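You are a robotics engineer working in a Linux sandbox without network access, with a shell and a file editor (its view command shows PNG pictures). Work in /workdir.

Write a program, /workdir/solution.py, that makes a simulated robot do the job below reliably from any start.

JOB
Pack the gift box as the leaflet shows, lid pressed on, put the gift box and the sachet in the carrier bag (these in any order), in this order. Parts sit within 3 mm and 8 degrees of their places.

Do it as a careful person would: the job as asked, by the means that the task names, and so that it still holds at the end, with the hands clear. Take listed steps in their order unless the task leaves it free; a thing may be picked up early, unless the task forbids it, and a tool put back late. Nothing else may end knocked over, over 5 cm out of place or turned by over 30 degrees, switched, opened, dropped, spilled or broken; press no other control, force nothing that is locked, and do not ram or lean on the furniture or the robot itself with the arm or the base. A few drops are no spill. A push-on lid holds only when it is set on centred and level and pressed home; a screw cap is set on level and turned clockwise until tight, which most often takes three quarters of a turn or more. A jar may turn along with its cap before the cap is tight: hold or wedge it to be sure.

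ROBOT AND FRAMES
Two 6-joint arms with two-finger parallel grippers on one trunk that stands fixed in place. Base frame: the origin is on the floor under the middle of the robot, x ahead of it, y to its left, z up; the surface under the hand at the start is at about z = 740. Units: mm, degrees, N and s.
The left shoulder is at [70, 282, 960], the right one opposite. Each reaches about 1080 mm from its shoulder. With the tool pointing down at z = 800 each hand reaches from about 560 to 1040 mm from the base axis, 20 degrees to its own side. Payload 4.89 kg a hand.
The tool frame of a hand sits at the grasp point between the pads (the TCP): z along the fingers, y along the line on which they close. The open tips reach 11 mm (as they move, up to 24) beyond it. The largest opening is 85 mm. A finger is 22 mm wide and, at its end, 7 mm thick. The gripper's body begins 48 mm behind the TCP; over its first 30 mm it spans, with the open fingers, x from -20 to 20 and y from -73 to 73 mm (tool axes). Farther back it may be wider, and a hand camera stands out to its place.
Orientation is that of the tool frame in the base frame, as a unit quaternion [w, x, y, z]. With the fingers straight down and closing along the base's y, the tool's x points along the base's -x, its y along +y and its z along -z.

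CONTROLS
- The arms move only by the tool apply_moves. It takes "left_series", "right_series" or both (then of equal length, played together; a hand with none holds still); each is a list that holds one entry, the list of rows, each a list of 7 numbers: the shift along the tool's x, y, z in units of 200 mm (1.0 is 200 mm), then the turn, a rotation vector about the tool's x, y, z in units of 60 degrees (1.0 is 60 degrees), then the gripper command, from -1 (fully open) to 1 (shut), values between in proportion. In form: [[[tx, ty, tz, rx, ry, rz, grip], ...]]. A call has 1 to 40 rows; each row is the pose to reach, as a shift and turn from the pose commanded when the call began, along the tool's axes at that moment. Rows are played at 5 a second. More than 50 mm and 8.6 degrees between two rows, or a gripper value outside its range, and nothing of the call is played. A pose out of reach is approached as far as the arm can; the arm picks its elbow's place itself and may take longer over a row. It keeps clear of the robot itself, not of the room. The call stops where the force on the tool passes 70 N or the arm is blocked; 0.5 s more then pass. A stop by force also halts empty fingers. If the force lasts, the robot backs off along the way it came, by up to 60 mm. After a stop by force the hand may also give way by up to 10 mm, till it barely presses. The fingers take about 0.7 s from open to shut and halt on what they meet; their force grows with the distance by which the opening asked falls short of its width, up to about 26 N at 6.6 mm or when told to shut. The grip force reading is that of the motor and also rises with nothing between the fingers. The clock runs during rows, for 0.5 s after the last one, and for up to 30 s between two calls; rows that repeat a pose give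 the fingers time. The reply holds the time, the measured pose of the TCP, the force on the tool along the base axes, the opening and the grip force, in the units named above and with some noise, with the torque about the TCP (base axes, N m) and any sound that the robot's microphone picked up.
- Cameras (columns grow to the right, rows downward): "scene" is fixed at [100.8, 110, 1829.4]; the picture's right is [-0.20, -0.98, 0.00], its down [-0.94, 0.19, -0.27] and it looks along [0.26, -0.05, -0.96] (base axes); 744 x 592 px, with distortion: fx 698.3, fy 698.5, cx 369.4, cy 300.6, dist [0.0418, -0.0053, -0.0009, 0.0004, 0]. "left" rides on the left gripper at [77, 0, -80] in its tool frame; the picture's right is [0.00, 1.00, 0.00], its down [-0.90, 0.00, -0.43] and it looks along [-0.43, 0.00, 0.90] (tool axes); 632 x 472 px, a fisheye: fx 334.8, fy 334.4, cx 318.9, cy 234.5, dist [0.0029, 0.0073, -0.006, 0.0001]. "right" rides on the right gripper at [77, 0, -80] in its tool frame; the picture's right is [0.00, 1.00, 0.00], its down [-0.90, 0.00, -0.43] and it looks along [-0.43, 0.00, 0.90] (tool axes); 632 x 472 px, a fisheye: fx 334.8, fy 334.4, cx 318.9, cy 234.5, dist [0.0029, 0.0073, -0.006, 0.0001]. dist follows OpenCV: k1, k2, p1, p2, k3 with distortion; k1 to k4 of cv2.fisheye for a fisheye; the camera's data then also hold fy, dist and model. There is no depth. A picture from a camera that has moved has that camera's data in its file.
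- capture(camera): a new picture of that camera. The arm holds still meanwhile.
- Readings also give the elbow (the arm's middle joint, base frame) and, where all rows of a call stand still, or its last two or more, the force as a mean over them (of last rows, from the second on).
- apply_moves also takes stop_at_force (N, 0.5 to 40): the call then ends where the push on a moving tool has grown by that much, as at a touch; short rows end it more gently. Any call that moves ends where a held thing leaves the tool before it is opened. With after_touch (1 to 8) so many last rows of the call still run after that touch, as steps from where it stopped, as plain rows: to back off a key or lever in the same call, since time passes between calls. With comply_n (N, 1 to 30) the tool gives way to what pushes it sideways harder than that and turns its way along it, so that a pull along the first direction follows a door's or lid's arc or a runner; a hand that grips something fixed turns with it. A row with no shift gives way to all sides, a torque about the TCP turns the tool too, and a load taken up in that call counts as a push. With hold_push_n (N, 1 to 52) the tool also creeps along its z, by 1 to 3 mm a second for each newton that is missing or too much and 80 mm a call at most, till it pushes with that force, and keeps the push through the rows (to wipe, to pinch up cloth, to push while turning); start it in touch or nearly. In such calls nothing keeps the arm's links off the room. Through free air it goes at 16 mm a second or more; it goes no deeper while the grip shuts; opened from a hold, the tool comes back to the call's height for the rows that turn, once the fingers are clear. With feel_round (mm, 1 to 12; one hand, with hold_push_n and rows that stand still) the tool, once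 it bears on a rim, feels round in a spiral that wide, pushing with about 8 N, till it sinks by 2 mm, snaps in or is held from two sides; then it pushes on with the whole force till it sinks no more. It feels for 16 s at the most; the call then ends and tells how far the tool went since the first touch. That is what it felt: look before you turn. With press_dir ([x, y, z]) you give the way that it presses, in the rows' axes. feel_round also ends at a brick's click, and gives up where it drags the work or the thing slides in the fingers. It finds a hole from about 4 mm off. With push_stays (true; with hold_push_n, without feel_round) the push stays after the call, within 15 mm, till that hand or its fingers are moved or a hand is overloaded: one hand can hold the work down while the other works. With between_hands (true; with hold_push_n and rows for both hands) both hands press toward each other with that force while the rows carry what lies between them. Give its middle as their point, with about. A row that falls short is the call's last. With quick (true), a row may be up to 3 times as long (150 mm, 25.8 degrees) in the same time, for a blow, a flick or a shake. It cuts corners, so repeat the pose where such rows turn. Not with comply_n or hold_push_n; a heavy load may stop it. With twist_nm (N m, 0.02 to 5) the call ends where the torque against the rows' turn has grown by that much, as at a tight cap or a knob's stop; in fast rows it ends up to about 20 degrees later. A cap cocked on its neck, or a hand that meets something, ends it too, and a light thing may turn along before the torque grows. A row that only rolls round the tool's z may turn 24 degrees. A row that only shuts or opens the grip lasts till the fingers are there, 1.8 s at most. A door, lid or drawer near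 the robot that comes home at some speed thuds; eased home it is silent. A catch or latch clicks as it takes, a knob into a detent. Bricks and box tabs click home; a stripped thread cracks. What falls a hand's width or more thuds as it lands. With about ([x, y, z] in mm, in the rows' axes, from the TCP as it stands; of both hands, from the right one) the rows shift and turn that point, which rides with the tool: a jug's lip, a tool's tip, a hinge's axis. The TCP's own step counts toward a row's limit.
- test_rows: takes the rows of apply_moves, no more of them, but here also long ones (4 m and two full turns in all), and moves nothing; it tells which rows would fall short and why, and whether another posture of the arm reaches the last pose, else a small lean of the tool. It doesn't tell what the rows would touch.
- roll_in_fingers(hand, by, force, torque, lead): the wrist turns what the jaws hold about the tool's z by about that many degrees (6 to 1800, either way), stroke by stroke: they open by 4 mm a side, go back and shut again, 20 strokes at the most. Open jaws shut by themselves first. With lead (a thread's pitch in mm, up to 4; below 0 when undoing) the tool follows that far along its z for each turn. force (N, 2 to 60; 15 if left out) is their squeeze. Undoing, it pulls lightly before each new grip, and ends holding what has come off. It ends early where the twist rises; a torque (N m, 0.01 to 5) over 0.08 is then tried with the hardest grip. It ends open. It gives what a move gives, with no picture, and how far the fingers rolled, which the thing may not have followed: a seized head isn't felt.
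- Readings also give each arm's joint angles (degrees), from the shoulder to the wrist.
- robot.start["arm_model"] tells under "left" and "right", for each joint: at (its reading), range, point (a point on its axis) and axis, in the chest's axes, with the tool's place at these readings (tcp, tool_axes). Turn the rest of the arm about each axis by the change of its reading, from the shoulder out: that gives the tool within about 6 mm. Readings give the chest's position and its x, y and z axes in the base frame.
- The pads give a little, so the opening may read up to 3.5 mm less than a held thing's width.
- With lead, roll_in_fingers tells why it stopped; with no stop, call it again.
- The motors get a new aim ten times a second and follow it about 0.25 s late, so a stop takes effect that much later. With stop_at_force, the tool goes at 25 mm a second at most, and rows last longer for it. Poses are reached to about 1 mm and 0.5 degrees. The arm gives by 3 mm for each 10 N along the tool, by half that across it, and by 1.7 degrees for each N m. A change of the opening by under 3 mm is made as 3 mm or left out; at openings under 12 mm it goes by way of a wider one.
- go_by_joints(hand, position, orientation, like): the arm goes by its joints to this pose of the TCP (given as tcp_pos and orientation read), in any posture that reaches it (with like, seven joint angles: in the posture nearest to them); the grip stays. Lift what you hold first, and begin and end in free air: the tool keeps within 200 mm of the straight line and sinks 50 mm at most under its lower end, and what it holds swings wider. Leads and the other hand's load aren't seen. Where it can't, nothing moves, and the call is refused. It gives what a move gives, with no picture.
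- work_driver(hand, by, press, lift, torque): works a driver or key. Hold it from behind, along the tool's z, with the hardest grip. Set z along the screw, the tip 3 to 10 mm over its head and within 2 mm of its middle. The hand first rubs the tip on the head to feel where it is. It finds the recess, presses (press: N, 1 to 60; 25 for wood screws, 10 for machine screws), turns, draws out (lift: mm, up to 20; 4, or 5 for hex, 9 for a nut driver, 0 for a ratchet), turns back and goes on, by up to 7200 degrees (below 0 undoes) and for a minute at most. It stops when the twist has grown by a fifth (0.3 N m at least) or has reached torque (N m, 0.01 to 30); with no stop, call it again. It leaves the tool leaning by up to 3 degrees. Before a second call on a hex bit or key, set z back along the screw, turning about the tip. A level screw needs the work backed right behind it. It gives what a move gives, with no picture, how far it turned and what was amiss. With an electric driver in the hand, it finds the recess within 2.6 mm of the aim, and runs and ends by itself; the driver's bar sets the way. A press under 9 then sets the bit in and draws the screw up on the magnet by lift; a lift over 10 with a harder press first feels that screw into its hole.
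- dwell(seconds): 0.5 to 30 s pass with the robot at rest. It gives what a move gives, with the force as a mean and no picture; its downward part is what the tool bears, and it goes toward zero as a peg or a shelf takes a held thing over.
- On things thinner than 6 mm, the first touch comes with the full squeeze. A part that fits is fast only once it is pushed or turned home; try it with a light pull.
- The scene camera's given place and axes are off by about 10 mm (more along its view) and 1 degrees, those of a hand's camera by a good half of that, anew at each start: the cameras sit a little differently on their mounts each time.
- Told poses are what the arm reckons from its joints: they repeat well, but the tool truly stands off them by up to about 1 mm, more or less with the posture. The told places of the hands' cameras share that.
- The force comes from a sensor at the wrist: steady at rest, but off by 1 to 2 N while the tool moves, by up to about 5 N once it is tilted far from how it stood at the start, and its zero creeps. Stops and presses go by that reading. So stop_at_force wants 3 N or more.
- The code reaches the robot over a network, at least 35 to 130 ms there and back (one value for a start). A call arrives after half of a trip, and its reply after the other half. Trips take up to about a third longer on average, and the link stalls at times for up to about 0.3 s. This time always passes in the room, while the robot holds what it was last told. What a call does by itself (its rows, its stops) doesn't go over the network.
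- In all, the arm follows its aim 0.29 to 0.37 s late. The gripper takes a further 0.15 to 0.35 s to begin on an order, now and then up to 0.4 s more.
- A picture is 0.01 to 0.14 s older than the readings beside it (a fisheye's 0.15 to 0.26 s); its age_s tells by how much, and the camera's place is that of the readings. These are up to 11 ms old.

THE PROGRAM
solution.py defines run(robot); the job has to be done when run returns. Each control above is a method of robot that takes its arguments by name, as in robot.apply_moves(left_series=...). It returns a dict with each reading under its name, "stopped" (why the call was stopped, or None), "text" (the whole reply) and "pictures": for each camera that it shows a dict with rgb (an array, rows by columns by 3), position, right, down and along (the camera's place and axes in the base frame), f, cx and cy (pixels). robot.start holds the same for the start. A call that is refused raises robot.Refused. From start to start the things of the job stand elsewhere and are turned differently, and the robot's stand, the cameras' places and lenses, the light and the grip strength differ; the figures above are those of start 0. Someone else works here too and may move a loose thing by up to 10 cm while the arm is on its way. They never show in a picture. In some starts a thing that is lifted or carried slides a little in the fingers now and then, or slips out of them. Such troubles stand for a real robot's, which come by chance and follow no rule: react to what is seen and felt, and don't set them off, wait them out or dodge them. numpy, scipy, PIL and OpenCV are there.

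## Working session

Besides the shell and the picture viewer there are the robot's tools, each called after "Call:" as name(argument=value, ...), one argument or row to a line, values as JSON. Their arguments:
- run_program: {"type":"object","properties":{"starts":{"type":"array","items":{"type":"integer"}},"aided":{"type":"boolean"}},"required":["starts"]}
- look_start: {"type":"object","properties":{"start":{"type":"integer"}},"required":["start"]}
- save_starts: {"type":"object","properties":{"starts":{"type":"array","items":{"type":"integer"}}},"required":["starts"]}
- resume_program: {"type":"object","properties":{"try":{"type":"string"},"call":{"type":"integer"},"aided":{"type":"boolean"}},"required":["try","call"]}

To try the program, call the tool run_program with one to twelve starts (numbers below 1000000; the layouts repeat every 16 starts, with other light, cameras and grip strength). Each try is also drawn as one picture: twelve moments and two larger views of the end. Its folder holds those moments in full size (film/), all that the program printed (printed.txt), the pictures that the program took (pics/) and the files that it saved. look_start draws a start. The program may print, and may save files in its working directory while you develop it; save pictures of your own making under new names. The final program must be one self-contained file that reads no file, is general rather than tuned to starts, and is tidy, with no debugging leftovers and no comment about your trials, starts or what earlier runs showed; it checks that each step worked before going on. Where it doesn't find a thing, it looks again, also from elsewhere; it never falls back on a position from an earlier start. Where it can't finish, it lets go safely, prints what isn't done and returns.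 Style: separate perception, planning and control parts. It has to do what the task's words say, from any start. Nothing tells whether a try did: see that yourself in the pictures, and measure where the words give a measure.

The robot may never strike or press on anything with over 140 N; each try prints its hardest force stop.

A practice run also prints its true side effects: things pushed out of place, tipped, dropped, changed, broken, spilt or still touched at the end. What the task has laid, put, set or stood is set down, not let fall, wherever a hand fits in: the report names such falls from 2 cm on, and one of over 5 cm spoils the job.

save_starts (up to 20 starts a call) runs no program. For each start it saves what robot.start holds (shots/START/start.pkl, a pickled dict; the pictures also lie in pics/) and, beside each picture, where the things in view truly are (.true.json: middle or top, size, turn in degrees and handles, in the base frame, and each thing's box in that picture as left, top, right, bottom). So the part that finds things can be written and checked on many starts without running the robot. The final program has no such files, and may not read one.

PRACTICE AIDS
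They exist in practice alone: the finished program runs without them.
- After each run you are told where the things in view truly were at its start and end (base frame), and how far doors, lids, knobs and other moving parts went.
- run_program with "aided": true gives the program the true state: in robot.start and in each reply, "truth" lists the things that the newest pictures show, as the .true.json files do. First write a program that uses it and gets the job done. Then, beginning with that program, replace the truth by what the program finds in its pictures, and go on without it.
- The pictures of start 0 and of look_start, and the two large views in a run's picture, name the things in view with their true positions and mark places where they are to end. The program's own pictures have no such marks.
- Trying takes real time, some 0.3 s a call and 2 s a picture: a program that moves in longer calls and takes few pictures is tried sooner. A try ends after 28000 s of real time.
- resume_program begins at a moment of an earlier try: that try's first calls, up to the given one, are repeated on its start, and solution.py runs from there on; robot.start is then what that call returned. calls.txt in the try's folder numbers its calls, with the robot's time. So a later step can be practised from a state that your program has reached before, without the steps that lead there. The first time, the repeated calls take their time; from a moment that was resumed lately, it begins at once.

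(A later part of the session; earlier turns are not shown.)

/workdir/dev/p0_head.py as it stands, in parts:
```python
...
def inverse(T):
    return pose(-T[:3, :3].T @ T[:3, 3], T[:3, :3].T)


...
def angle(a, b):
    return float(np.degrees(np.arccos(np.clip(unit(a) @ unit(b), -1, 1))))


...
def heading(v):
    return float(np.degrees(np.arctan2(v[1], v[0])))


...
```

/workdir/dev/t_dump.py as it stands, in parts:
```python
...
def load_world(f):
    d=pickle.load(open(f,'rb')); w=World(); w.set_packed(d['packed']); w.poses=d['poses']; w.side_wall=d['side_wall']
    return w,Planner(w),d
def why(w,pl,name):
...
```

```bash
cd /workdir && cat dev/p4_world.py; cat dev/x_drop.py dev/t_dump.py dev/dropbuild.sh
```

```text
# ---- What is known of the table ------------------------------------------------------

MAT_TOP = TABLE_TOP + 6
SHUT_BOX = shift(z=16.5)
HOLDER = Block(shift(-55, -10, 11), np.array([17.0, 9.0, 8.0]))


class World:
    """The things and where they were last seen; the packed parts count as part of the box."""

    def __init__(self):
        self.shapes, self.poses = dict(SHAPES), {}
        self.packed, self.last_seen = [], {}
        self.side_wall = None

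    def set_packed(self, names):
        self.packed = names
        self.shapes["box"] = SHAPES["shut box"] if "lid" in names else box_shape(names)

    def unpack_lid(self, height):
        """Takes the lid to be a loose thing again, which lies some mm too high on the box."""
        self.poses["box"] = self.poses["box"] @ inverse(SHUT_BOX)
        self.poses["lid"] = self.poses["box"] @ shift(z=height) @ PLACES["lid"]
        self.set_packed(self.packed[:-1])

    def where(self, name):
        if name not in self.poses:
            raise Trouble(f"the {name} is not to be seen")
        return self.poses[name]

    def forget(self, name):
        if name in self.poses:
            self.last_seen[name] = self.poses.pop(name)

    def likely_place(self, name):
        if name in self.last_seen:
            return self.last_seen[name][:3, 3]
        return carry(self.poses["mat"], HOLDER.T[:3, 3]) if name == "tag" else None

    def solids(self, name):
        return [solid.moved(self.poses[name]) for solid in self.shapes[name].solids] if name in self.poses else []

    def blocks(self, but=()):
        """Everything that stands on the table or on the mat."""
        holder = [HOLDER.moved(self.poses["mat"])] if "mat" in self.poses else []
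        return holder + [solid for name in self.poses if name not in (*but, "mat") for solid in self.solids(name)]

    def over_bag(self, point):
        bag = self.poses.get("bag")
        return bag is not None and (np.abs(carry(inverse(bag), point)) < SHAPES["bag"].size / 2 + 30)[:2].all()

    def beside_mat(self, x, y, z=0.0):
        return np.array([*(self.poses["mat"][:2, 3] + (x, y)), z])

    def fixtures(self):
        """The table, the mat, the walls and the shelf, placed from what was seen."""
        fixed = [block((-100, -1500, 0), (1500, 1500, TABLE_TOP))]
        if "mat" not in self.poses:
            return fixed
        x, y, _ = self.beside_mat(0, 0)
        back = self.poses["leaflet"][0, 3] if "leaflet" in self.poses else x + 215
        side = y - 670 if self.side_wall is None else self.side_wall
        if "leaflet" not in self.poses:
            fixed.append(Block(self.leaflet_at(215, -140), SHAPES["leaflet"].size / 2 + (100, 0, 0)))
        if "bag" not in self.poses:
            fixed.append(block((x - 70, y - 600, 0), (x + 110, y - 285, 975)))
        return fixed + self.solids("mat") + [
            block((back + 117, -1500, 0), (1500, 1500, 2500)),
            block((back - 92, -1500, 1275), (1500, 1500, 2500)), block((x - 200, -1500, 0), (1500, side, 2500)),
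            block((x - 200, y + 450, 0), (1500, 1500, 830))]

    def areas(self, near=None):
        """Where to search, in turn: round a place, on the mat, and on all of the table."""
        x, y, _ = self.beside_mat(0, 0)
        table = np.array([(x - 185, x + 320), (y - 640, y + 430)])
        wishes = [[(x - 140, x + 140), (y - 270, y + 270)], table]
        if near is not None:
            wishes[:0] = [[(c - reach, c + reach) for c in near[:2]] for reach in (60, 220)]
        return [np.clip(wish, table[:, :1], table[:, 1:]) for wish in wishes]

    def on_mat(self, points):
        """How far points are inside the mat's edge."""
        return (SHAPES["mat"].size / 2 - np.abs(carry(inverse(self.poses["mat"]), points)))[..., :2].min(axis=-1)

    def level_rests(self, name, T):
        """The poses near T in which the thing rests flat on the mat or on the table."""
        shape = self.shapes[name]
        up = max((A[:3, :3] @ up for A in (T @ S for S in shape.symmetries) for up, _ in shape.rests), key=lambda up: up[2])
        level = pose(T[:3, 3], raising(up)[:3, :3] @ T[:3, :3])
        inside = self.on_mat(T[:3, 3])
        lifts = [floor - shape.lowest(level) for floor, near in ((MAT_TOP, inside > -8), (TABLE_TOP, inside < 8)) if near]
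        return [shift(z=lift) @ level for lift in lifts if angle(up, Z) < 20 and abs(lift) < 8]

    def refit(self, name, views, slack=4.0):
        """Makes a thing's pose exact from new views; False if it is not seen where it was."""
        shape, guess = self.shapes[name], self.poses[name]
        blocks = self.blocks(but=[name])
        tilt = float(np.clip(300 / shape.size.max(), 3, 8))
        best = max((fit_shape(views, shape, guess, [slack, slack, 2, tilt, tilt, 5], (2 * slack, 4, 3, 2, 1.5), blocks,
                              start=nudged(guess, np.array([0, 0, 0, *lean, 0])))
                    for lean in [(0, 0), (tilt, 0), (-tilt, 0), (0, tilt), (0, -tilt)]), key=lambda fit: fit.support)
        flats = [fit_shape(views, shape, level, [slack, slack, 0.3, 0.05, 0.05, 5], (5, 3, 2, 1.5), blocks)
                 for level in self.level_rests(name, best.T) or self.level_rests(name, guess)]
        LOG(name, "refit", len(views), [round(f.support, 2) for f in [best] + flats], end=" ")
        inside = self.on_mat(carry(best.T, shape.corners))
        leeway = 0.06 if inside.min() < 3 and inside.max() > -3 else 0.2
        best = max([fit for fit in flats if fit.support > best.support - leeway] or [best], key=lambda fit: fit.support)
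        LOG(best.count, "col %.2f" % colour_match(views, shape, best.T, blocks), "moved", pose_error(best.T, guess)[:3], "err", ERR(name, best.T), "tilt %.1f" % angle(best.T[:3, 2], Z))
        if not convincing(best, views, shape, blocks, 0.4):
            return False
        self.poses[name] = best.T
        return True

    def in_view(self, name, views):
        corners = carry(self.poses[name], self.shapes[name].corners)
        return any(view.shows(corners, self.blocks(but=[name])).mean() > 0.4 for view in views)

    def gone(self, name, view):
        """True if a view looks at a thing's place and shows it elsewhere or not at all."""
        shape, T, blocks = self.shapes[name], self.poses[name], self.blocks(but=[name])
        here = fit_shape([view], shape, T, [0.5] * 6, (2.5, 1.5), blocks)
        LOG(name, "newest %.2f" % here.support, here.count)
        if here.count < 25 or here.support > 0.45:
            return False
        near = fit_shape([view], shape, T, [8, 8, 0.5, 0.5, 0.5, 10], (20, 12, 6, 3, 1.5), blocks)
        return here.support < 0.25 or near.support > here.support + 0.15 or colour_match([view], shape, T, blocks) < 0.5

    def find(self, name, views, areas, floors=(TABLE_TOP + 3,)):
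        """Searches the areas in turn for a thing; True if it was found."""
        self.poses.pop(name, None)
        for area in areas:
            fit = search(views, self.shapes[name], area, floors, self.blocks())
            if fit:
                self.poses[name] = fit.T
                self.refit(name, views)
                self.tell_way_up(name, views)
                return True
        return False

    def tell_way_up(self, name, views):
        """The tag and the lid have the same outline either way up."""
        tell = {"tag": print_upward, "lid": rim_downward}.get(name)
        if tell and name in self.poses:
            self.poses[name] = tell(views, self.poses[name])

    def find_again(self, name, views):
        """Seeks a lost thing under what now covers its old place, or lying on top of other things."""
        if name in self.last_seen:
            self.poses[name] = self.last_seen[name]
            if not self.refit(name, views):
                self.find(name, views, self.areas(self.likely_place(name))[:2], MAT_TOP + np.arange(4, 60, 12))

    def fit_in_box(self, name, views, box):
        """Fits the box, which may have been nudged, and a part near its place in it; also gives what hides the part."""
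        shape, place, blocks = self.shapes[name], box @ PLACES[name], []
        if name != "lid":
            covered = [solid.moved(place) for solid in shape.solids] + self.blocks(but=["box"])
            box = fit_shape(views, self.shapes["box"], box, [2, 2, 0.3, 0.1, 0.1, 1], blocks=covered).T
            blocks = [blind.moved(box) for blind in self.shapes["box"].blinds or [block((-95, -29, -9), (95, 29, 7))]]
        return box, fit_shape(views, shape, box @ PLACES[name], [2, 2, 3, 3, 3, 3], (5, 4, 2.5, 1.5), blocks), blocks

    def seated(self, name, views):
        """Whether a part is seen in its place in the box; if so, it counts as packed."""
        shape = self.shapes[name]
        box, fit, blocks = max((self.fit_in_box(name, views, self.poses["box"] @ flip) for flip in self.shapes["box"].symmetries),
                               key=lambda found: found[1].support)
        off = carry(fit.T, shape.corners) - carry(box @ PLACES[name], shape.corners)
        aside, rise = off.mean(axis=0)[:2], off[:, 2].max()
        LOG(name, "SEAT", pose_error(inverse(box) @ fit.T, PLACES[name]), "rise %.1f s %.2f" % (rise, fit.support), fit.count, "col %.2f" % colour_match(views, shape, fit.T, blocks))
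        if np.linalg.norm(aside) > 4.5 or rise > (9 if name == "lid" else 4):
            return False
        if fit.support < 0.8 and not convincing(fit, views, shape, blocks, 0.35):
            return False
        self.poses["box"] = shift(*aside) @ box @ SHUT_BOX if name == "lid" else box
        self.set_packed(self.packed + [name])
        return True

    def fit_fixture(self, name, views, starts):
        """Fits the mat or the leaflet, which stand square on the table, from the best of some starts."""
        slack = [30, 30, 0.5, 0.1, 0.1, 3]
        blocks = self.blocks(but=[name])
        fit = max((fit_shape(views, SHAPES[name], T, slack, (25, 14, 7, 3), blocks) for T in starts), key=lambda fit: fit.support)
        fit = fit_shape(views, SHAPES[name], fit.T, slack, (5, 3, 2, 1.5), blocks)
        LOG(name, "fixture %.2f" % fit.support, fit.T[:3, 3], heading(fit.T[:3, 0]), ERR(name, fit.T))
        if fit.support > 0.35:
            self.poses[name] = fit.T

    def find_mat(self, views):
        fit = search(views, SHAPES["mat"], [(200, 750), (-350, 450)], [TABLE_TOP], yaws=range(-99, -80, 2), support=0.3)
        if not fit:
            raise Trouble("the mat is not in view")
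        self.poses["mat"] = SHAPES["mat"].resting(Z, heading(fit.T[:3, 0]), (*fit.T[:2, 3], TABLE_TOP))

    def refit_mat(self, views):
        """Makes the mat's pose exact; its colour alone may have misled, so the places round it are tried too."""
        self.fit_fixture("mat", views, [shift(x, y) @ self.poses["mat"] for x in range(-140, 141, 35) for y in range(-70, 71, 35)])

    def leaflet_at(self, x, y):
        return SHAPES["leaflet"].resting(SHAPES["leaflet"].rests[0][0], -90, self.beside_mat(x, y, TABLE_TOP))

import random as _rnd, os as _os
_DROPS = {DROPSPEC}
MOST_TROUBLES = 10
_plain_send = Hand._send
_STATE = {"job": None, "rows": 0, "load": None, "at": 0, "busy": False}
def _send_with_drops(self, rows, **options):
    job = _STATE["job"]; load = job and job.skills.load
    if _STATE["busy"]: return _plain_send(self, rows, **options)
    if load is not _STATE["load"]:
        _STATE.update(load=load, rows=0, at=_rnd.randint(*_DROPS[load.name][1:3]) if load and load.name in _DROPS else 0)
    moving = any(abs(v) > 1e-6 for r in rows for v in r[:6])
    if load and moving and load.name in _DROPS and _DROPS[load.name][0] > 0 and not options and load.grasp in job.planner.grasps(load.name)[:1]:
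        k = _STATE["at"] - _STATE["rows"]
        _STATE["rows"] += len(rows)
        if k < len(rows):
            k = max(k, 0)
            spec = _DROPS[load.name]; spec[0] -= 1
            wide = grip_for(min(self.opening + 16, 85))
            LOG(">>> DROP", load.name, "row", _STATE["at"])
            if len(spec) > 3 and spec[0] == 0:
                _STATE["busy"] = True
                A = shift(z=30) @ self.T; axis = (A @ load.T)[:3, 0]
                cands = [pose(A[:3, 3], turn(axis, a)[:3, :3] @ A[:3, :3]) for a in (spec[3], -spec[3])]
                B = max(cands, key=lambda B: min(clearance(self.side, B, self.opening, job.planner.obstacles(self.side)), 20) + 30 * self.in_reach(path_through(self.side, [self.T, A, B], 20)))
                try: self.glide(A); self.glide(B)
                except Trouble as e: LOG(">>>", e)
                _plain_send(self, [[0.0] * 6 + [-1.0]] * 6)
                try: self.asked, keep = 85, self.asked; self.laden = False; self.glide(shift(z=40) @ self.T @ shift(z=-50)); self.asked = keep; self.laden = True
                except Trouble as e: LOG(">>>", e)
                _STATE["busy"] = False
            else:
                part = [list(r) for r in rows[:min(k + 4, 40)]]
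                for r in part[k:]: r[6] = wide
                _plain_send(self, part)
                _plain_send(self, [[0.0] * 6 + [wide]] * 4)
            _plain_send(self, [[0.0] * 6 + [grip_for(self.asked)]] * 4)
            return "the held thing left the tool"
    return _plain_send(self, rows, **options)
Hand._send = _send_with_drops
def run(robot):
    job = _STATE["job"] = Job(robot)
    job.run()
exec(open('/workdir/dev/lib.py').read())
def load_world(f):
    d=pickle.load(open(f,'rb')); w=World(); w.set_packed(d['packed']); w.poses=d['poses']; w.side_wall=d['side_wall']
    return w,Planner(w),d
def why(w,pl,name):
    T0=w.poses[name]
    for side in SIDES:
        blocks=pl.obstacles(side,[name])
        for S in w.shapes[name].symmetries:
            for k,g in enumerate(pl.grasps(name)):
                tool=T0@S@g.T; lean=angle(tool[:3,2],-Z)
                if lean<63 and abs(tool[2,1])<0.4:
                    arm=posture(side,tool)
                    print(side,k,'w%.0f lean %.0f yaw %.0f'%(g.width,lean,lean_and_yaw(tool)[1]),'noarm' if arm is None else 'roll %.0f room %.1f'%(arm.roll,pl.grip_room(side,tool,g,blocks)))
#!/bin/sh
# dropbuild.sh '"insert": [1, 3, 30], ...'
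cd /workdir && sed "s/DROPSPEC/$1/" dev/x_drop.py > /tmp/xd.py && cat dev/p[0-7]_*.py /tmp/xd.py dev/dbg.py > solution.py && python -c "import ast;ast.parse(open('solution.py').read())"
```

```bash
cd /workdir && cat dev/p0_head.py dev/p1_models.py
```

```text
"""Packs the gift box as its leaflet shows and puts the box and the sachet into the carrier bag.

The file has five parts: geometry, models of the things, perception, planning, control, and the
job that strings them together. Units are mm, degrees and N; a pose is a 4 x 4 matrix.
"""
import collections
import contextlib
import functools
import itertools
from dataclasses import dataclass, field

import cv2
import numpy as np
from scipy import ndimage
from scipy.spatial import ConvexHull
from scipy.spatial.transform import Rotation


class Trouble(Exception):
    """A step did not work out; the job looks again and tries once more."""


class NoWay(Trouble):
    """The hand has no free way to a pose."""


# ======================================================================================
# Geometry
# ======================================================================================

X, Y, Z = np.eye(3)


def unit(v):
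    v = np.asarray(v, float)
    return v / (np.linalg.norm(v, axis=-1, keepdims=True) + 1e-12)


def pose(p=(0, 0, 0), R=np.eye(3)):
    T = np.eye(4)
    T[:3, :3], T[:3, 3] = R, p
    return T


def shift(x=0.0, y=0.0, z=0.0):
    return pose((x, y, z))


def turn(axis, degrees):
    """A pure rotation about an axis through the origin."""
    return pose(R=cv2.Rodrigues(unit(axis) * np.radians(degrees))[0])


def twist(v):
    """The pose for three shifts and a rotation vector."""
    return pose(v[:3], cv2.Rodrigues(np.radians(np.asarray(v[3:6], float)))[0])


def rotation_vector(R):
    return Rotation.from_matrix(R[:3, :3]).as_rotvec(degrees=True)


def inverse(T):
    return pose(-T[:3, :3].T @ T[:3, 3], T[:3, :3].T)


def carry(T, points):
    return np.asarray(points, float) @ T[:3, :3].T + T[:3, 3]


def angle(a, b):
    return float(np.degrees(np.arccos(np.clip(unit(a) @ unit(b), -1, 1))))


def wrap(degrees, period=360):
    return (degrees + period / 2) % period - period / 2


def heading(v):
    return float(np.degrees(np.arctan2(v[1], v[0])))


def apart(A, B):
    """Distance and angle between two poses."""
    return (float(np.linalg.norm(A[:3, 3] - B[:3, 3])),
            float(np.linalg.norm(rotation_vector(A[:3, :3].T @ B[:3, :3]))))


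def raising(up):
    """The shortest turn that points the given direction upward."""
    return turn(np.cross(up, Z) + 1e-9 * X, angle(up, Z))


def levelled(T):
    return pose(T[:3, 3], raising(T[:3, 2])[:3, :3] @ T[:3, :3])


def tool_down(p, yaw=0.0, pitch=0.0):
    """A tool pose with the fingers down; at yaw 0 the camera is on the robot's side."""
    return pose(p) @ turn(Z, yaw) @ turn(Y, 180 + pitch)


def lean_and_yaw(T):
    """A tool's orientation as its lean from straight down (a rotation vector) and its yaw."""
    lean = unit(np.cross(-Z, T[:3, 2])) * angle(-Z, T[:3, 2])
    return lean, heading(-(twist([0, 0, 0, *-lean]) @ T)[:3, 0])


def orientation_path(start, end, spin=None):
    """Orientations between two tool poses as a function of 0..1, and the degrees on the way.

    Of the two ways round the vertical, the one nearer to spin is taken.
    """
    (lean0, yaw0), (lean1, yaw1) = lean_and_yaw(start), lean_and_yaw(end)
    yawing = (spin or 0) + wrap(yaw1 - yaw0 - (spin or 0))

    def between(s):
        return (twist([0, 0, 0, *(lean0 + s * (lean1 - lean0))]) @ tool_down((0, 0, 0), yaw0 + s * yawing))[:3, :3]

    return between, abs(yawing) + np.linalg.norm(lean1 - lean0)


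@dataclass
class Block:
    """An oriented cuboid, or a cylinder about its z: it hides things and is in a hand's way."""
    T: np.ndarray
    half: np.ndarray
    round: bool = False

    def moved(self, T):
        return Block(T @ self.T, self.half, self.round)

    def distance(self, points):
        """Signed distance of points from the block."""
        q = np.abs((points - self.T[:3, 3]) @ self.T[:3, :3])
        if self.round:
            q = np.stack([np.hypot(q[..., 0], q[..., 1]), q[..., 2]], -1) - self.half[1:]
        else:
            q = q - self.half
        return np.linalg.norm(np.maximum(q, 0), axis=-1) + np.minimum(q.max(axis=-1), 0)

    def entry(self, eye, ways, margin):
        """After how many of its lengths each way from the eye meets the block, or infinity."""
        origin = (eye - self.T[:3, 3]) @ self.T[:3, :3]
        ways = ways @ self.T[:3, :3] + 1e-9
        a, b = (-self.half - margin - origin) / ways, (self.half + margin - origin) / ways
        enter, leave = np.minimum(a, b), np.maximum(a, b)
        if self.round:
            square = ways[..., 0] ** 2 + ways[..., 1] ** 2
            nearest = -(ways[..., :2] @ origin[:2]) / square
            chord = nearest ** 2 + ((self.half[0] + margin) ** 2 - origin[:2] @ origin[:2]) / square
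            chord = np.sqrt(np.maximum(chord, 0))[..., None]
            enter[..., :2], leave[..., :2] = nearest[..., None] - chord, nearest[..., None] + chord
        enter, leave = enter.max(axis=-1), leave.min(axis=-1)
        return np.where((enter < leave) & (leave > 0), enter, np.inf)

    def skin(self, step):
        """Points all over the surface."""
        axes = [np.linspace(-h, h, int(np.ceil(2 * h / step)) + 1) for h in self.half]
        grid = np.stack(np.meshgrid(*axes), -1).reshape(-1, 3)
        grid = grid[np.isclose(np.abs(grid), self.half).any(axis=1)]
        if self.round:
            grid[:, :2] /= np.maximum(1, np.linalg.norm(grid[:, :2], axis=1) / self.half[0])[:, None]
        return carry(self.T, grid)


def rod(a, b, radius):
    """A cylinder between two points."""
    return Block(pose((a + b) / 2) @ inverse(raising(b - a)), np.array([radius, radius, np.linalg.norm(b - a) / 2]), True)


def block(low, high):
    low, high = np.asarray(low, float), np.asarray(high, float)
    return Block(pose((low + high) / 2), np.abs(high - low) / 2)


# ======================================================================================
# Models: the gripper and the things of the job
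# ======================================================================================

CAMERA_MOUNT = shift(76.9, 0, -79.85) @ turn(Y, -25.46) @ turn(Z, 90)
WIDEST = 85.0


def tip_reach(opening):
    """How far the finger tips stand beyond the TCP; they swing forward as they shut."""
    return float(np.sqrt(57.5 ** 2 - (opening / 2 - 5.7) ** 2) - 33.0)


def bar(a, b, half_x, half_thickness):
    """A link of the finger mechanism between two points given as (y, z)."""
    a, b = np.array([0, *a], float), np.array([0, *b], float)
    along = unit(b - a)
    frame = pose((a + b) / 2, np.column_stack([X, np.cross(along, X), along]))
    return Block(frame, np.array([half_x, half_thickness, np.linalg.norm(b - a) / 2 + half_thickness]))


def finger_blocks(opening):
    """The two fingers and their links in the tool frame, the pads first."""
    y, tip = opening / 2, tip_reach(opening)
    inner, outer = (y + 7.5, tip - 44.5), (y + 25.5, tip - 51.0)
    knuckle = (62.0 - max(0.0, 44.0 - opening) * 0.14, -66.0 - opening * 0.25)
    parts = [block((-11, y, tip - 38), (11, y + 7.5, tip)),
             block((-7, y + 7.5, tip - 38), (7, y + 14, tip - 11)),
             bar(inner, outer, 13.5, 6.5), bar(inner, (13.2, -77.5), 19.5, 6.5), bar(outer, knuckle, 13.5, 6.5),
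             bar(knuckle, (30.6, -83.5), 13.5, 6.5)]
    return [side for part in parts for side in (part, part.moved(turn(Z, 180)))]


PALM = [block((-30, -38, -92), (30, 38, -64)), block((-40, -40, -190), (40, 40, -92))]
CAMERA_HOUSING = [Block(CAMERA_MOUNT @ shift(z=-16), np.full(3, 18.0)), block((40, -12, -135), (85, 12, -105))]

# Colour keys: weights on white-balanced RGB that are higher on a thing than around it.
GOLD_KEY = np.array([0.6, 0.4, -1.0])
PINK_KEY = np.array([1.0, -1.0, 0.0])
COPPER_KEY = np.array([1.0, -0.5, -1.0])
GREEN_KEY = np.array([-0.4, 1.0, -0.6])
WHITE_KEY = np.array([0.0, 0.0, 0.6])
DARK_KEY = np.array([-0.2, -0.2, -0.2])
NO_KEY = np.zeros(3)

COLOURS = ["gold", "pink", "green", "brown", "copper", "white", "dark", "mat"]
OUTLINE, CORNER, MARK = 0, 1, 2


class Shape:
    """A rigid thing: sample points on its edges and coloured faces, and the room it takes.

    An OUTLINE edge shows only against the background, a CORNER also between two faces in view,
    and a MARK wherever its face is in view. rests lists the directions of the thing that may
    point up, each with the turn about the vertical after which the thing looks the same (0 if round).
    """

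    def __init__(self, size, rests):
        self.size, self.rests = np.array(size, float), rests
        self.symmetries = [turn(Z, yaw) for yaw in range(0, 360, rests[0][1] or 15)]
        self.solids = [block(-self.size / 2, self.size / 2)]
        self.blinds = []
        self.edges, self.paints, self.corners = np.zeros((0, 19)), np.zeros((0, 7)), np.zeros((0, 3))

    def line(self, a, b, face1, face2, kind, key=NO_KEY, out=None, step=2.5):
        a, b = np.asarray(a, float), np.asarray(b, float)
        count = max(1, int(np.linalg.norm(b - a) / step))
        out = unit(np.add(face1, face2)) if out is None else out
        rows = [[*(a + (b - a) * (k + 0.5) / count), *unit(b - a), *face1, *face2, *out, *key, kind]
                for k in range(count)]
        self.edges = np.vstack([self.edges, rows])

    def loop(self, ring, key=NO_KEY, step=2.5):
        """A closed line on a level face; the key is higher inside."""
        for a, b, side in sides_of(ring):
            self.line(a, b, Z, Z, MARK, key, side, step)

    def loft(self, rings, keys, step=2.5, creases=True):
        """A convex body through level rings, from the foot up; one key for each band."""
        rings = np.array(rings, float)
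        self.corners = np.vstack([self.corners, *rings])
        after = np.roll(rings, -1, axis=1)
        sides = unit(np.cross(after[1:] - rings[:-1], rings[1:] - after[:-1]))
        bands = [np.tile(-Z, (rings.shape[1], 1)), *sides, np.tile(Z, (rings.shape[1], 1))]
        for level, ring in enumerate(rings):
            key = keys[min(level, len(keys) - 1)]
            for k, point in enumerate(ring):
                edges = [(after[level, k], bands[level][k], bands[level + 1][k])]
                if level < len(sides):
                    edges.append((rings[level + 1, k], sides[level, k - 1], sides[level, k]))
                for end, face1, face2 in edges:
                    kind = CORNER if creases and face1 @ face2 < 0.5 else OUTLINE
                    self.line(point, end, face1, face2, kind, key, step=step)

    def paint(self, points, normals, colour):
        """Sample points that show the given colour."""
        points = np.asarray(points, float)
        rows = [points, np.broadcast_to(normals, points.shape), np.full((len(points), 1), COLOURS.index(colour))]
        self.paints = np.vstack([self.paints, np.hstack(rows)])

    def paint_cuboid(self, colour, step):
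        inner = np.maximum(self.size / 2 - 2.5, 0)
        for axis, sign in itertools.product(range(3), (-1, 1)):
            spans = [np.unique(np.linspace(-h, h, int(2 * h / step) + 3)) for h in inner]
            spans[axis] = [sign * self.size[axis] / 2]
            self.paint(list(itertools.product(*spans)), sign * np.eye(3)[axis], colour)

    def lowest(self, T):
        return float(carry(T, self.corners)[:, 2].min())

    def resting(self, up, yaw, place):
        """The pose of the thing on a level place, with one of its directions pointing up."""
        T = turn(Z, yaw) @ raising(up)
        return pose(place) @ shift(z=-self.lowest(T)) @ T


def rectangle(length, width, z, x=0.0):
    return np.array([[x + a * length / 2, b * width / 2, z] for a, b in ((1, 1), (-1, 1), (-1, -1), (1, -1))])


def circle(radius, z, x=0.0, count=40):
    t = np.arange(count) * 2 * np.pi / count
    return np.column_stack([x + radius * np.cos(t), radius * np.sin(t), np.full(count, z)])


def sides_of(ring):
    """Start, end and outward normal of each side of a level polygon."""
    return [(a, b, unit(np.cross(b - a, Z))) for a, b in zip(ring, np.roll(ring, -1, axis=0))]


def cuboid_shape(size, key, colour, rests, step, rounding=0.0, creases=True):
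    shape = Shape(size, rests)
    length, width, height = shape.size - rounding
    shape.loft([rectangle(length, width, z) for z in (-height / 2, height / 2)], [key], step, creases)
    shape.paint_cuboid(colour, 4 * step)
    return shape


def pot_shape(colour, key):
    """A round pot with a gold cap that bears a disc of the pot's colour."""
    shape = Shape((34, 34, 40), [(Z, 0), (X, 360), (-Z, 0)])
    shape.solids[0].round = True
    cap_foot = 7.2
    shape.loft([circle(15.6, -19.8), circle(17, -18.4), circle(16.95, cap_foot), circle(16.8, 18.6),
                circle(15.6, 19.8)], [key, key, NO_KEY, NO_KEY], 1.5)
    shape.loop(circle(11.55, 20))
    for a, b, side in sides_of(circle(17, cap_foot)):
        shape.line(a, b, side, side, MARK, out=Z)
    for z in (-16, -9, -2, 3, 10.5, 16):
        shape.paint(circle(17, z, count=12), circle(1, 0, count=12), "gold" if z > cap_foot else colour)
    shape.paint(np.vstack([circle(8, 20, count=10), circle(3.5, 20, count=4)]), Z, colour)
    shape.paint(circle(14.3, 20, count=16), Z, "gold")
    shape.paint(np.vstack([circle(13, -20, count=12), circle(6, -20, count=6)]), -Z, colour)
    return shape


def tag_shape():
    """A white card; in shadow its face may be darker than what lies beside it."""
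    shape = cuboid_shape((34, 2, 40), WHITE_KEY, "white", [(Z, 180), (Y, 180)], 1.2, creases=False)
    shape.edges[np.abs(shape.edges[:, 5]) > 0.9, 15:18] = NO_KEY
    return shape


INSERT_SIZE = (175.6, 43.6, 24.0)
WELLS_X = (-65.85, -23.8, 18.3)
POCKET_X, SLOT_X = 54.0, 77.0
INSERT_TOP = 19.0


def add_holes(shape, z):
    for ring in [circle(17.8, z, x) for x in WELLS_X] + [rectangle(17.6, 33.6, z, POCKET_X)]:
        shape.loop(ring)
    shape.loop(rectangle(3.6, 35.6, z, SLOT_X), DARK_KEY / 2)


def insert_shape():
    shape = cuboid_shape(INSERT_SIZE, DARK_KEY, "dark", [(Z, 360), (X, 360), (Y, 360)], 3.0)
    add_holes(shape, INSERT_SIZE[2] / 2)
    return shape


def box_shape(packed=()):
    """The open box, a white neck on a gold foot, with the named parts in their places."""
    shape = Shape((190, 58, 18), [(Z, 360 if packed else 180)])
    shape.corners = shape.solids[0].skin(1e3)
    for length, width, sign in [(183.4, 51.4, 1)] + [(177.2, 45.0, -1)] * (not packed):
        for a, b, side in sides_of(rectangle(length, width, 9)):
            shape.line(a, b, Z, sign * side, OUTLINE, WHITE_KEY, step=3.0)
    for ring, key in ((rectangle(183.4, 51.4, 1), WHITE_KEY), (rectangle(189.8, 57.6, -8.5), GOLD_KEY)):
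        for a, b, side in sides_of(ring):
            shape.line(a, b, side, side, MARK, key, -Z, step=5.0)
    along = np.linspace(-85, 85, 15)
    shape.paint([(x, y, 9) for x in along for y in (-24.2, 24.2)], Z, "white")
    shape.paint([(x, y, 9) for x in (-90.2, 90.2) for y in (-15, -5, 5, 15)], Z, "white")
    if not packed:
        shape.paint([(0.85 * x, y, -5) for x in along for y in (-8, 8)], Z, "gold")
        return shape
    for a, b, side in sides_of(rectangle(*INSERT_SIZE[:2], INSERT_TOP)):
        shape.line(a, b, Z, side, CORNER, DARK_KEY)
    add_holes(shape, INSERT_TOP)
    shape.blinds = [SHAPES[name].solids[0].moved(PLACES[name]) for name in packed]
    shape.solids += shape.blinds
    shape.blinds[0] = shape.blinds[0].moved(shift(z=-1.5))
    top = np.array([(x, y, INSERT_TOP) for x in np.linspace(-84, 84, 25) for y in (-18, -6, 6, 18)])
    for name, solid in zip(packed[1:], shape.blinds[1:]):
        top = top[solid.distance(top) > 3]
        for row in SHAPES[name].paints[SHAPES[name].paints[:, 5] > 0.9]:
            shape.paint(carry(PLACES[name] @ shift(z=1.5), [row[:3]]), Z, COLOURS[int(row[6])])
    shape.paint(top, Z, "dark")
    return shape


def rim_shape():
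    """The inner edge of the lid's rim, which tells its open side."""
    shape = Shape((190, 58, 41), [(Z, 180)])
    for a, b, side in sides_of(rectangle(184, 52, -20.5)):
        shape.line(a, b, -Z, -Z, MARK, -WHITE_KEY, side, 3.5)
    return shape


def sachet_shape():
    """A stand-up pouch: a rounded foot that tapers to a flat seam."""
    shape = Shape((82, 34, 95), [(Z, 180), (unit((0, 1, -0.16)), 360)])
    t = (np.arange(28) + 0.5) * 2 * np.pi / 28
    section = np.column_stack([np.sign(f(t)) * np.abs(f(t)) ** 0.55 for f in (np.cos, np.sin)])
    profile = [(-47.5, 35, 15.8), (-35, 37.4, 16.3), (-20, 39, 14.8), (-6, 39.7, 13), (8, 40.2, 9.3), (20, 40.8, 4.5),
               (30, 41, 1.1), (47.5, 41, 1.1)]
    rings = [np.column_stack([section * (a, b), np.full(len(t), z)]) for z, a, b in profile]
    shape.loft(rings, [COPPER_KEY], 3.0, creases=False)
    for lower, upper in zip(rings, rings[1:]):
        middle = ((lower + upper) / 2)[::2]
        shape.paint(middle, unit(middle * (0.2, 1, 0)) + 0.15 * Z, "copper")
    shape.paint(rings[0][::2] * (0.7, 0.6, 1), -Z, "copper")
    shape.solids = [block((-39, -17, -47.5), (39, 17, 5)), block((-41, -9, 5), (41, 9, 47.5))]
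    return shape


BAG_RIM, HANDLE_TOP = 62.5, 171.5


def bag_shape():
    """The open carrier bag, with an upright handle on each long wall."""
    shape = Shape((238, 133, 2 * BAG_RIM), [(Z, 180)])
    shape.loft([rectangle(237, 130, -BAG_RIM), rectangle(238, 133.3, BAG_RIM)], [GOLD_KEY], 5.0, creases=False)
    for z in (-30, 10, 50):
        for a, b, _ in sides_of(rectangle(228, 123, z)):
            shape.paint(np.linspace(a, b, 7)[1:], Z, "gold")
    shape.solids += [block((-55, y - 6, BAG_RIM), (55, y + 6, HANDLE_TOP)) for y in (-66, 66)]
    return shape


def mat_shape():
    shape = Shape((520, 260, 6), [(Z, 180)])
    shape.corners = shape.solids[0].skin(1e3)
    shape.loop(rectangle(520, 260, 3), DARK_KEY, 10.0)
    shape.paint([(x, y, 3) for x in np.linspace(-250, 250, 15) for y in np.linspace(-120, 120, 7)], Z, "mat")
    return shape


def leaflet_shape():
    """The white board with the leaflet, leaning back before a dark wall; its y runs up the page."""
    shape = Shape((420, 301, 4), [(turn(X, -60)[:3, 2], 360)])
    shape.corners = shape.solids[0].skin(1e3)
    shape.solids = [block((-210, -152, -20), (210, 152, 2))]
    shape.loop(rectangle(420, 301, 0), -DARK_KEY, 8.0)
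    return shape


SHAPES = {
    "insert": insert_shape(),
    "face cream": pot_shape("white", NO_KEY),
    "clay mask": pot_shape("green", GREEN_KEY),
    "night cream": pot_shape("brown", DARK_KEY),
    "soap": cuboid_shape((16, 32, 40), PINK_KEY, "pink", [(Z, 180), (X, 180), (Y, 180)], 1.5, rounding=0.6),
    "tag": tag_shape(),
    "lid": cuboid_shape((190, 58, 41), GOLD_KEY, "gold", [(Z, 180), (X, 360), (Y, 360), (-Z, 180)], 3.5, rounding=0.2),
    "lid's rim": rim_shape(),
    "box": box_shape(),
    "shut box": cuboid_shape((190, 58, 51), GOLD_KEY, "gold", [(Z, 180), (Y, 180)], 3.5, rounding=0.2),
    "sachet": sachet_shape(),
    "bag": bag_shape(),
    "mat": mat_shape(),
    "leaflet": leaflet_shape(),
}

# What the leaflet shows: the parts in their order, each with its place in the box.
PLACES = {
    "insert": shift(z=7),
    "face cream": shift(WELLS_X[0], 0, 15),
    "clay mask": shift(WELLS_X[1], 0, 15),
    "night cream": shift(WELLS_X[2], 0, 15),
    "soap": shift(POCKET_X, 0, 15),
    "tag": shift(SLOT_X, 0, 15) @ turn(Z, 90),
    "lid": shift(z=21.5),
}
```

```bash
cd /workdir && ls runs/021_start9 runs/021_start11 | head -40; ls runs/021_start9/w*.pkl runs/021_start11/w*.pkl; cat > /tmp/t1.py <<'EOF'
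exec(open('/workdir/dev/t_dump.py').read())
for f in ['runs/021_start9/w437.pkl','runs/021_start11/w535.pkl']:
    w,pl,d=load_world(f)
    print(f, w.packed)
    for n,T in w.poses.items(): print(' ',n,T[:3,3].round(1),round(heading(T[:3,0]),1),round(angle(T[:3,2],Z),1))
    print((inverse(w.poses['box'])@w.poses['lid']).round(2))
    why(w,pl,'lid')
EOF
python3 /tmp/t1.py
```

```text
runs/021_start11:
calls.txt
film
film.png
log.txt
pics
printed.txt
solution.py
v005.pkl
v008.pkl
v011.pkl
v014.pkl
v018.pkl
v021.pkl
v024.pkl
v027.pkl
v030.pkl
v033.pkl
v036.pkl
v039.pkl
v042.pkl
v045.pkl
v048.pkl
v051.pkl
v056.pkl
v059.pkl
v062.pkl
v065.pkl
v068.pkl
v071.pkl
v074.pkl
v078.pkl
v083.pkl
v087.pkl
v089.pkl
v102.pkl
v105.pkl
v108.pkl
v111.pkl
v114.pkl
runs/021_start11/w098.pkl
runs/021_start11/w187.pkl
runs/021_start11/w223.pkl
runs/021_start11/w261.pkl
runs/021_start11/w281.pkl
runs/021_start11/w358.pkl
runs/021_start11/w508.pkl
runs/021_start11/w535.pkl
runs/021_start11/w550.pkl
runs/021_start11/w563.pkl
runs/021_start11/w578.pkl
runs/021_start11/w594.pkl
runs/021_start11/w612.pkl
runs/021_start11/w628.pkl
runs/021_start11/w643.pkl
runs/021_start11/w656.pkl
runs/021_start9/w101.pkl
runs/021_start9/w225.pkl
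runs/021_start9/w359.pkl
runs/021_start9/w408.pkl
runs/021_start9/w437.pkl
runs/021_start9/w456.pkl
runs/021_start9/w474.pkl
runs/021_start9/w493.pkl
runs/021_start9/w511.pkl
runs/021_start9/w530.pkl
runs/021_start9/w548.pkl
runs/021_start9/w567.pkl
runs/021_start9/w437.pkl ['insert', 'face cream', 'clay mask', 'night cream', 'soap', 'tag']
  mat [359.6 154.3 743.6] -91.2 0.0
  box [400.6 123.9 755.1] -178.6 0.0
  leaflet [597.8  68.  875.4] -90.0 60.1
  bag [ 383.6 -272.3  802.5] 90.4 0.0
  lid [391.1 186.5 766.9] -0.0 0.0
  sachet [414.  384.  793.5] 146.4 0.0
[[ -1.    -0.02   0.     8.  ]
 [  0.02  -1.     0.   -62.87]
 [  0.     0.     1.    11.83]
 [  0.     0.     0.     1.  ]]
left 0 w58 lean 0 yaw -0 roll 16 room -3.8
left 1 w58 lean 45 yaw -0 roll 8 room -3.6
left 0 w58 lean 0 yaw 180 roll -165 room -1.5
left 1 w58 lean 45 yaw 180 roll -159 room -4.8
right 0 w58 lean 0 yaw -0 roll 51 room -3.8
right 1 w58 lean 45 yaw -0 roll 31 room -3.6
right 0 w58 lean 0 yaw 180 roll -130 room -1.5
right 1 w58 lean 45 yaw 180 roll -125 room -4.8
runs/021_start11/w535.pkl ['insert', 'face cream', 'clay mask', 'night cream', 'soap', 'tag']
  mat [366.1  58.7 743.3] -90.1 0.0
  box [452.7  -7.8 755. ] -83.3 0.0
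  leaflet [ 597.8 -103.2  873.7] -89.8 60.1
  bag [ 381.4 -371.2  802.5] 90.4 0.0
  lid [394.7 -14.6 766.9] 96.4 0.0
  sachet [459.8 203.9 793.6] 82.7 0.0
[[ -1.    -0.01  -0.    -0.03]
 [  0.01  -1.     0.   -58.41]
 [ -0.     0.     1.    11.88]
 [  0.     0.     0.     1.  ]]
left 0 w58 lean 0 yaw 96 roll 135 room -6.4
left 1 w58 lean 45 yaw 96 roll 125 room -7.3
left 0 w58 lean 0 yaw -84 roll -46 room -6.1
left 1 w58 lean 45 yaw -84 roll -26 room -8.8
right 0 w58 lean 0 yaw 96 roll -62 room -6.4
right 1 w58 lean 45 yaw 96 roll -37 room -7.3
right 0 w58 lean 0 yaw -84 roll 120 room -6.1
right 1 w58 lean 45 yaw -84 roll 101 room -33.9
```

```bash
cd /workdir && cat dev/slips.py; ls runs | tr '\n' ' '; python3 dev/slips.py "0[01]*_start*" 2>&1 | tail -60
```

```text
import re,sys,glob
for d in sorted(glob.glob('/workdir/runs/'+sys.argv[1])):
    L=open(d+'/log.txt').read().split('\n')
    for i,l in enumerate(L):
        if l.startswith('TROUBLE') and ('slipped' in l or 'not in the hand' in l):
            j=max(k for k in range(i) if 'lifted' in L[k])
            mv=[x for x in L[j-1:i] if re.match(r'#\d+ t\d',x)]
            p=lambda x: re.search(r't([\d.]+) .*?(\[[^\]]*\])',x).groups()
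            st=[x for x in mv if 'left the tool' in x][:1] or mv[-1:]
            nm=L[j].split(' lifted')[0]
            after=[x for x in L[i:i+80] if x.startswith(nm+' refit')][:1]
            print(d[-11:],nm,'after %.0fs'%(float(p(st[0])[0])-float(p(mv[0])[0])),p(mv[0])[1],'->',p(st[0])[1], after and after[0][after[0].index('err'):])
002_start2 003_start6 004_start14 005_start3 006_start3 007_start3 008_start3 009_start16 009_start17 009_start18 009_start19 009_start20 009_start21 009_start22 009_start23 010_start24 010_start25 010_start26 010_start27 010_start28 010_start29 010_start30 010_start31 011_start35 011_start37 012_start3 012_start5 013_start0 013_start10 013_start5 013_start9 014_start0 014_start10 014_start5 014_start9 015_start1 015_start11 015_start12 015_start2 015_start4 015_start6 015_start7 015_start8 016_start6 017_start6 018_start12 018_start3 019_start1 019_start13 019_start14 019_start15 019_start3 019_start6 019_start7 019_start8 020_start0 020_start10 020_start2 020_start4 020_start5 020_start9 021_start11 021_start12 021_start4 021_start9 Traceback (most recent call last):
  File "/workdir/dev/slips.py", line 3, in <module>
    L=open(d+'/log.txt').read().split('\n')
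      ~~~~^^^^^^^^^^^^^^
FileNotFoundError: [Errno 2] No such file or directory: '/workdir/runs/002_start2/log.txt'
```

```bash
cd /workdir && python3 dev/slips.py "01[3-9]_start*" 2>&1 | tail -40; python3 dev/slips.py "02*_start*" 2>&1 | tail -40; ls dev; du -sh runs; df -h /workdir | tail -1
```

```text
/014_start0 box after 97s [483.6, 34.9, 819.4] -> [593.2, 333.8, 765.9] []
014_start10 night cream after 2s [528.0, 385.1, 817.6] -> [539.5, 289.1, 833.4] err [ 0.2  0.6 -0. ] tilt 0.0
/014_start5 night cream after 40s [292.6, 252.7, 806.5] -> [307.2, 51.3, 821.4] err [-0.8  0.9  0. ] tilt 0.0
/015_start1 sachet after 0s [634.2, 298.9, 795.5] -> [634.2, 298.9, 795.5] err [ 0.3 -0.8 -0.1] tilt 99.1
/015_start1 sachet after 0s [629.6, 292.1, 790.4] -> [629.6, 292.1, 790.4] err [ 0.3 -0.7 -0.1] tilt 99.1
/015_start1 sachet after 0s [623.6, 287.7, 789.3] -> [623.6, 287.7, 789.3] []
/015_start6 soap after 53s [396.3, 134.2, 820.7] -> [481.6, 86.2, 961.0] err [-0.8 -1.3 -0.4] tilt 90.0
/015_start6 tag after 137s [454.9, 148.8, 827.0] -> [522.1, -33.5, 902.1] err [-1.6 -0.9  0.1] tilt 90.0
/015_start7 sachet after 7s [574.9, 310.7, 873.1] -> [429.0, -108.3, 1040.9] err [-0.   0.4 -1.1] tilt 99.1
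/015_start7 sachet after 7s [574.9, 310.7, 873.1] -> [429.0, -108.3, 1040.9] err [-144.3 -225.4 -201.2] tilt 99.1
/015_start8 clay mask after 39s [370.4, 269.5, 821.0] -> [550.4, 419.8, 818.6] []
/015_start8 box after 32s [547.3, 92.1, 819.3] -> [482.4, -292.2, 820.8] []
/019_start1 box after 90s [530.9, 3.9, 820.3] -> [634.3, 298.9, 796.8] []
019_start13 box after 175s [496.8, -32.7, 819.3] -> [597.0, 254.6, 796.9] []
/019_start6 soap after 1s [396.2, 134.5, 820.5] -> [398.0, 131.7, 865.7] err [-1.2 -1.  -0.1] tilt 0.0
/019_start7 night cream after 2s [384.1, 330.2, 817.3] -> [423.7, 240.5, 849.2] err [-0.4  1.  -0.1] tilt 0.0
/020_start0 insert after 8s [406.4, 34.9, 807.1] -> [485.2, 37.7, 805.9] []
/020_start0 lid after 9s [298.5, -10.9, 813.2] -> [405.7, 22.1, 865.0] err [  0.6 -13.2  -0.6] tilt 0.0
/020_start0 box after 8s [485.5, 36.6, 818.7] -> [344.9, -77.4, 897.0] err [-1.6  0.7 16.3] tilt 0.0
020_start10 insert after 8s [451.8, 16.3, 806.6] -> [572.8, -16.8, 805.7] []
020_start10 lid after 13s [374.7, 23.9, 813.1] -> [571.2, -4.4, 838.3] []
020_start10 box after 9s [573.5, -16.0, 818.8] -> [393.1, -82.5, 899.6] err [  1.9 -31.6  16.2] tilt 0.0
020_start10 sachet after 5s [405.8, -62.5, 872.8] -> [445.7, -157.0, 995.4] err [ 0.6  0.8 -0.3] tilt 0.0
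/020_start2 insert after 9s [509.0, 20.6, 806.3] -> [610.0, -40.5, 804.5] []
/020_start2 tag after 50s [504.4, 161.8, 827.6] -> [426.6, 7.6, 813.2] []
/020_start4 insert after 6s [458.0, -76.0, 806.2] -> [466.8, -73.1, 851.6] err [ 0.6 -0.9 -0.1] tilt 0.0
/020_start4 lid after 11s [334.8, -115.5, 813.4] -> [503.4, -37.1, 848.2] err [ 0.2  0.6 -0.1] tilt 0.0
/020_start5 lid after 9s [285.9, -136.4, 813.8] -> [393.0, -21.5, 856.1] err [-0.2  0.4 -0.3] tilt 0.0
/020_start5 box after 15s [497.0, 10.2, 819.9] -> [431.1, -389.8, 989.4] []
/020_start9 insert after 9s [358.2, -13.0, 806.6] -> [399.8, 122.1, 854.3] err [ 0.9 -0.7 -0.7] tilt 17.0
/020_start9 lid after 11s [248.3, 10.3, 813.1] -> [390.2, 195.5, 866.9] err [ 0.6  0.8 -0.3] tilt 0.0
Traceback (most recent call last):
  File "/workdir/dev/slips.py", line 6, in <module>
    j=max(k for k in range(i) if 'lifted' in L[k])
ValueError: max() iterable argument is empty
bak1
base.py
brief.sh
build.sh
cal6.pkl
cal_survey.pkl
cam.py
dbg.py
dropbuild.sh
ed.py
fix6L.npy
fix6R.npy
lib.py
mech.py
mech2.py
mech3.py
p0_head.py
p1_models.py
p2_view.py
p3_search.py
p4_world.py
p5_plan.py
p6_control.py
p7_job.py
slips.py
survey.py
t_dump.py
t_flip.py
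t_plan.py
world16.pkl
world17.pkl
world18.pkl
world19.pkl
world20.pkl
world21.pkl
world22.pkl
world23.pkl
world24.pkl
world25.pkl
world26.pkl
world27.pkl
world28.pkl
world29.pkl
world30.pkl
world31.pkl
x_drop.py
x_flat.py
x_wiggle.py
xbuild.sh
4.4G	runs
/dev/vda        252G  5.9G   76G   8% /
```

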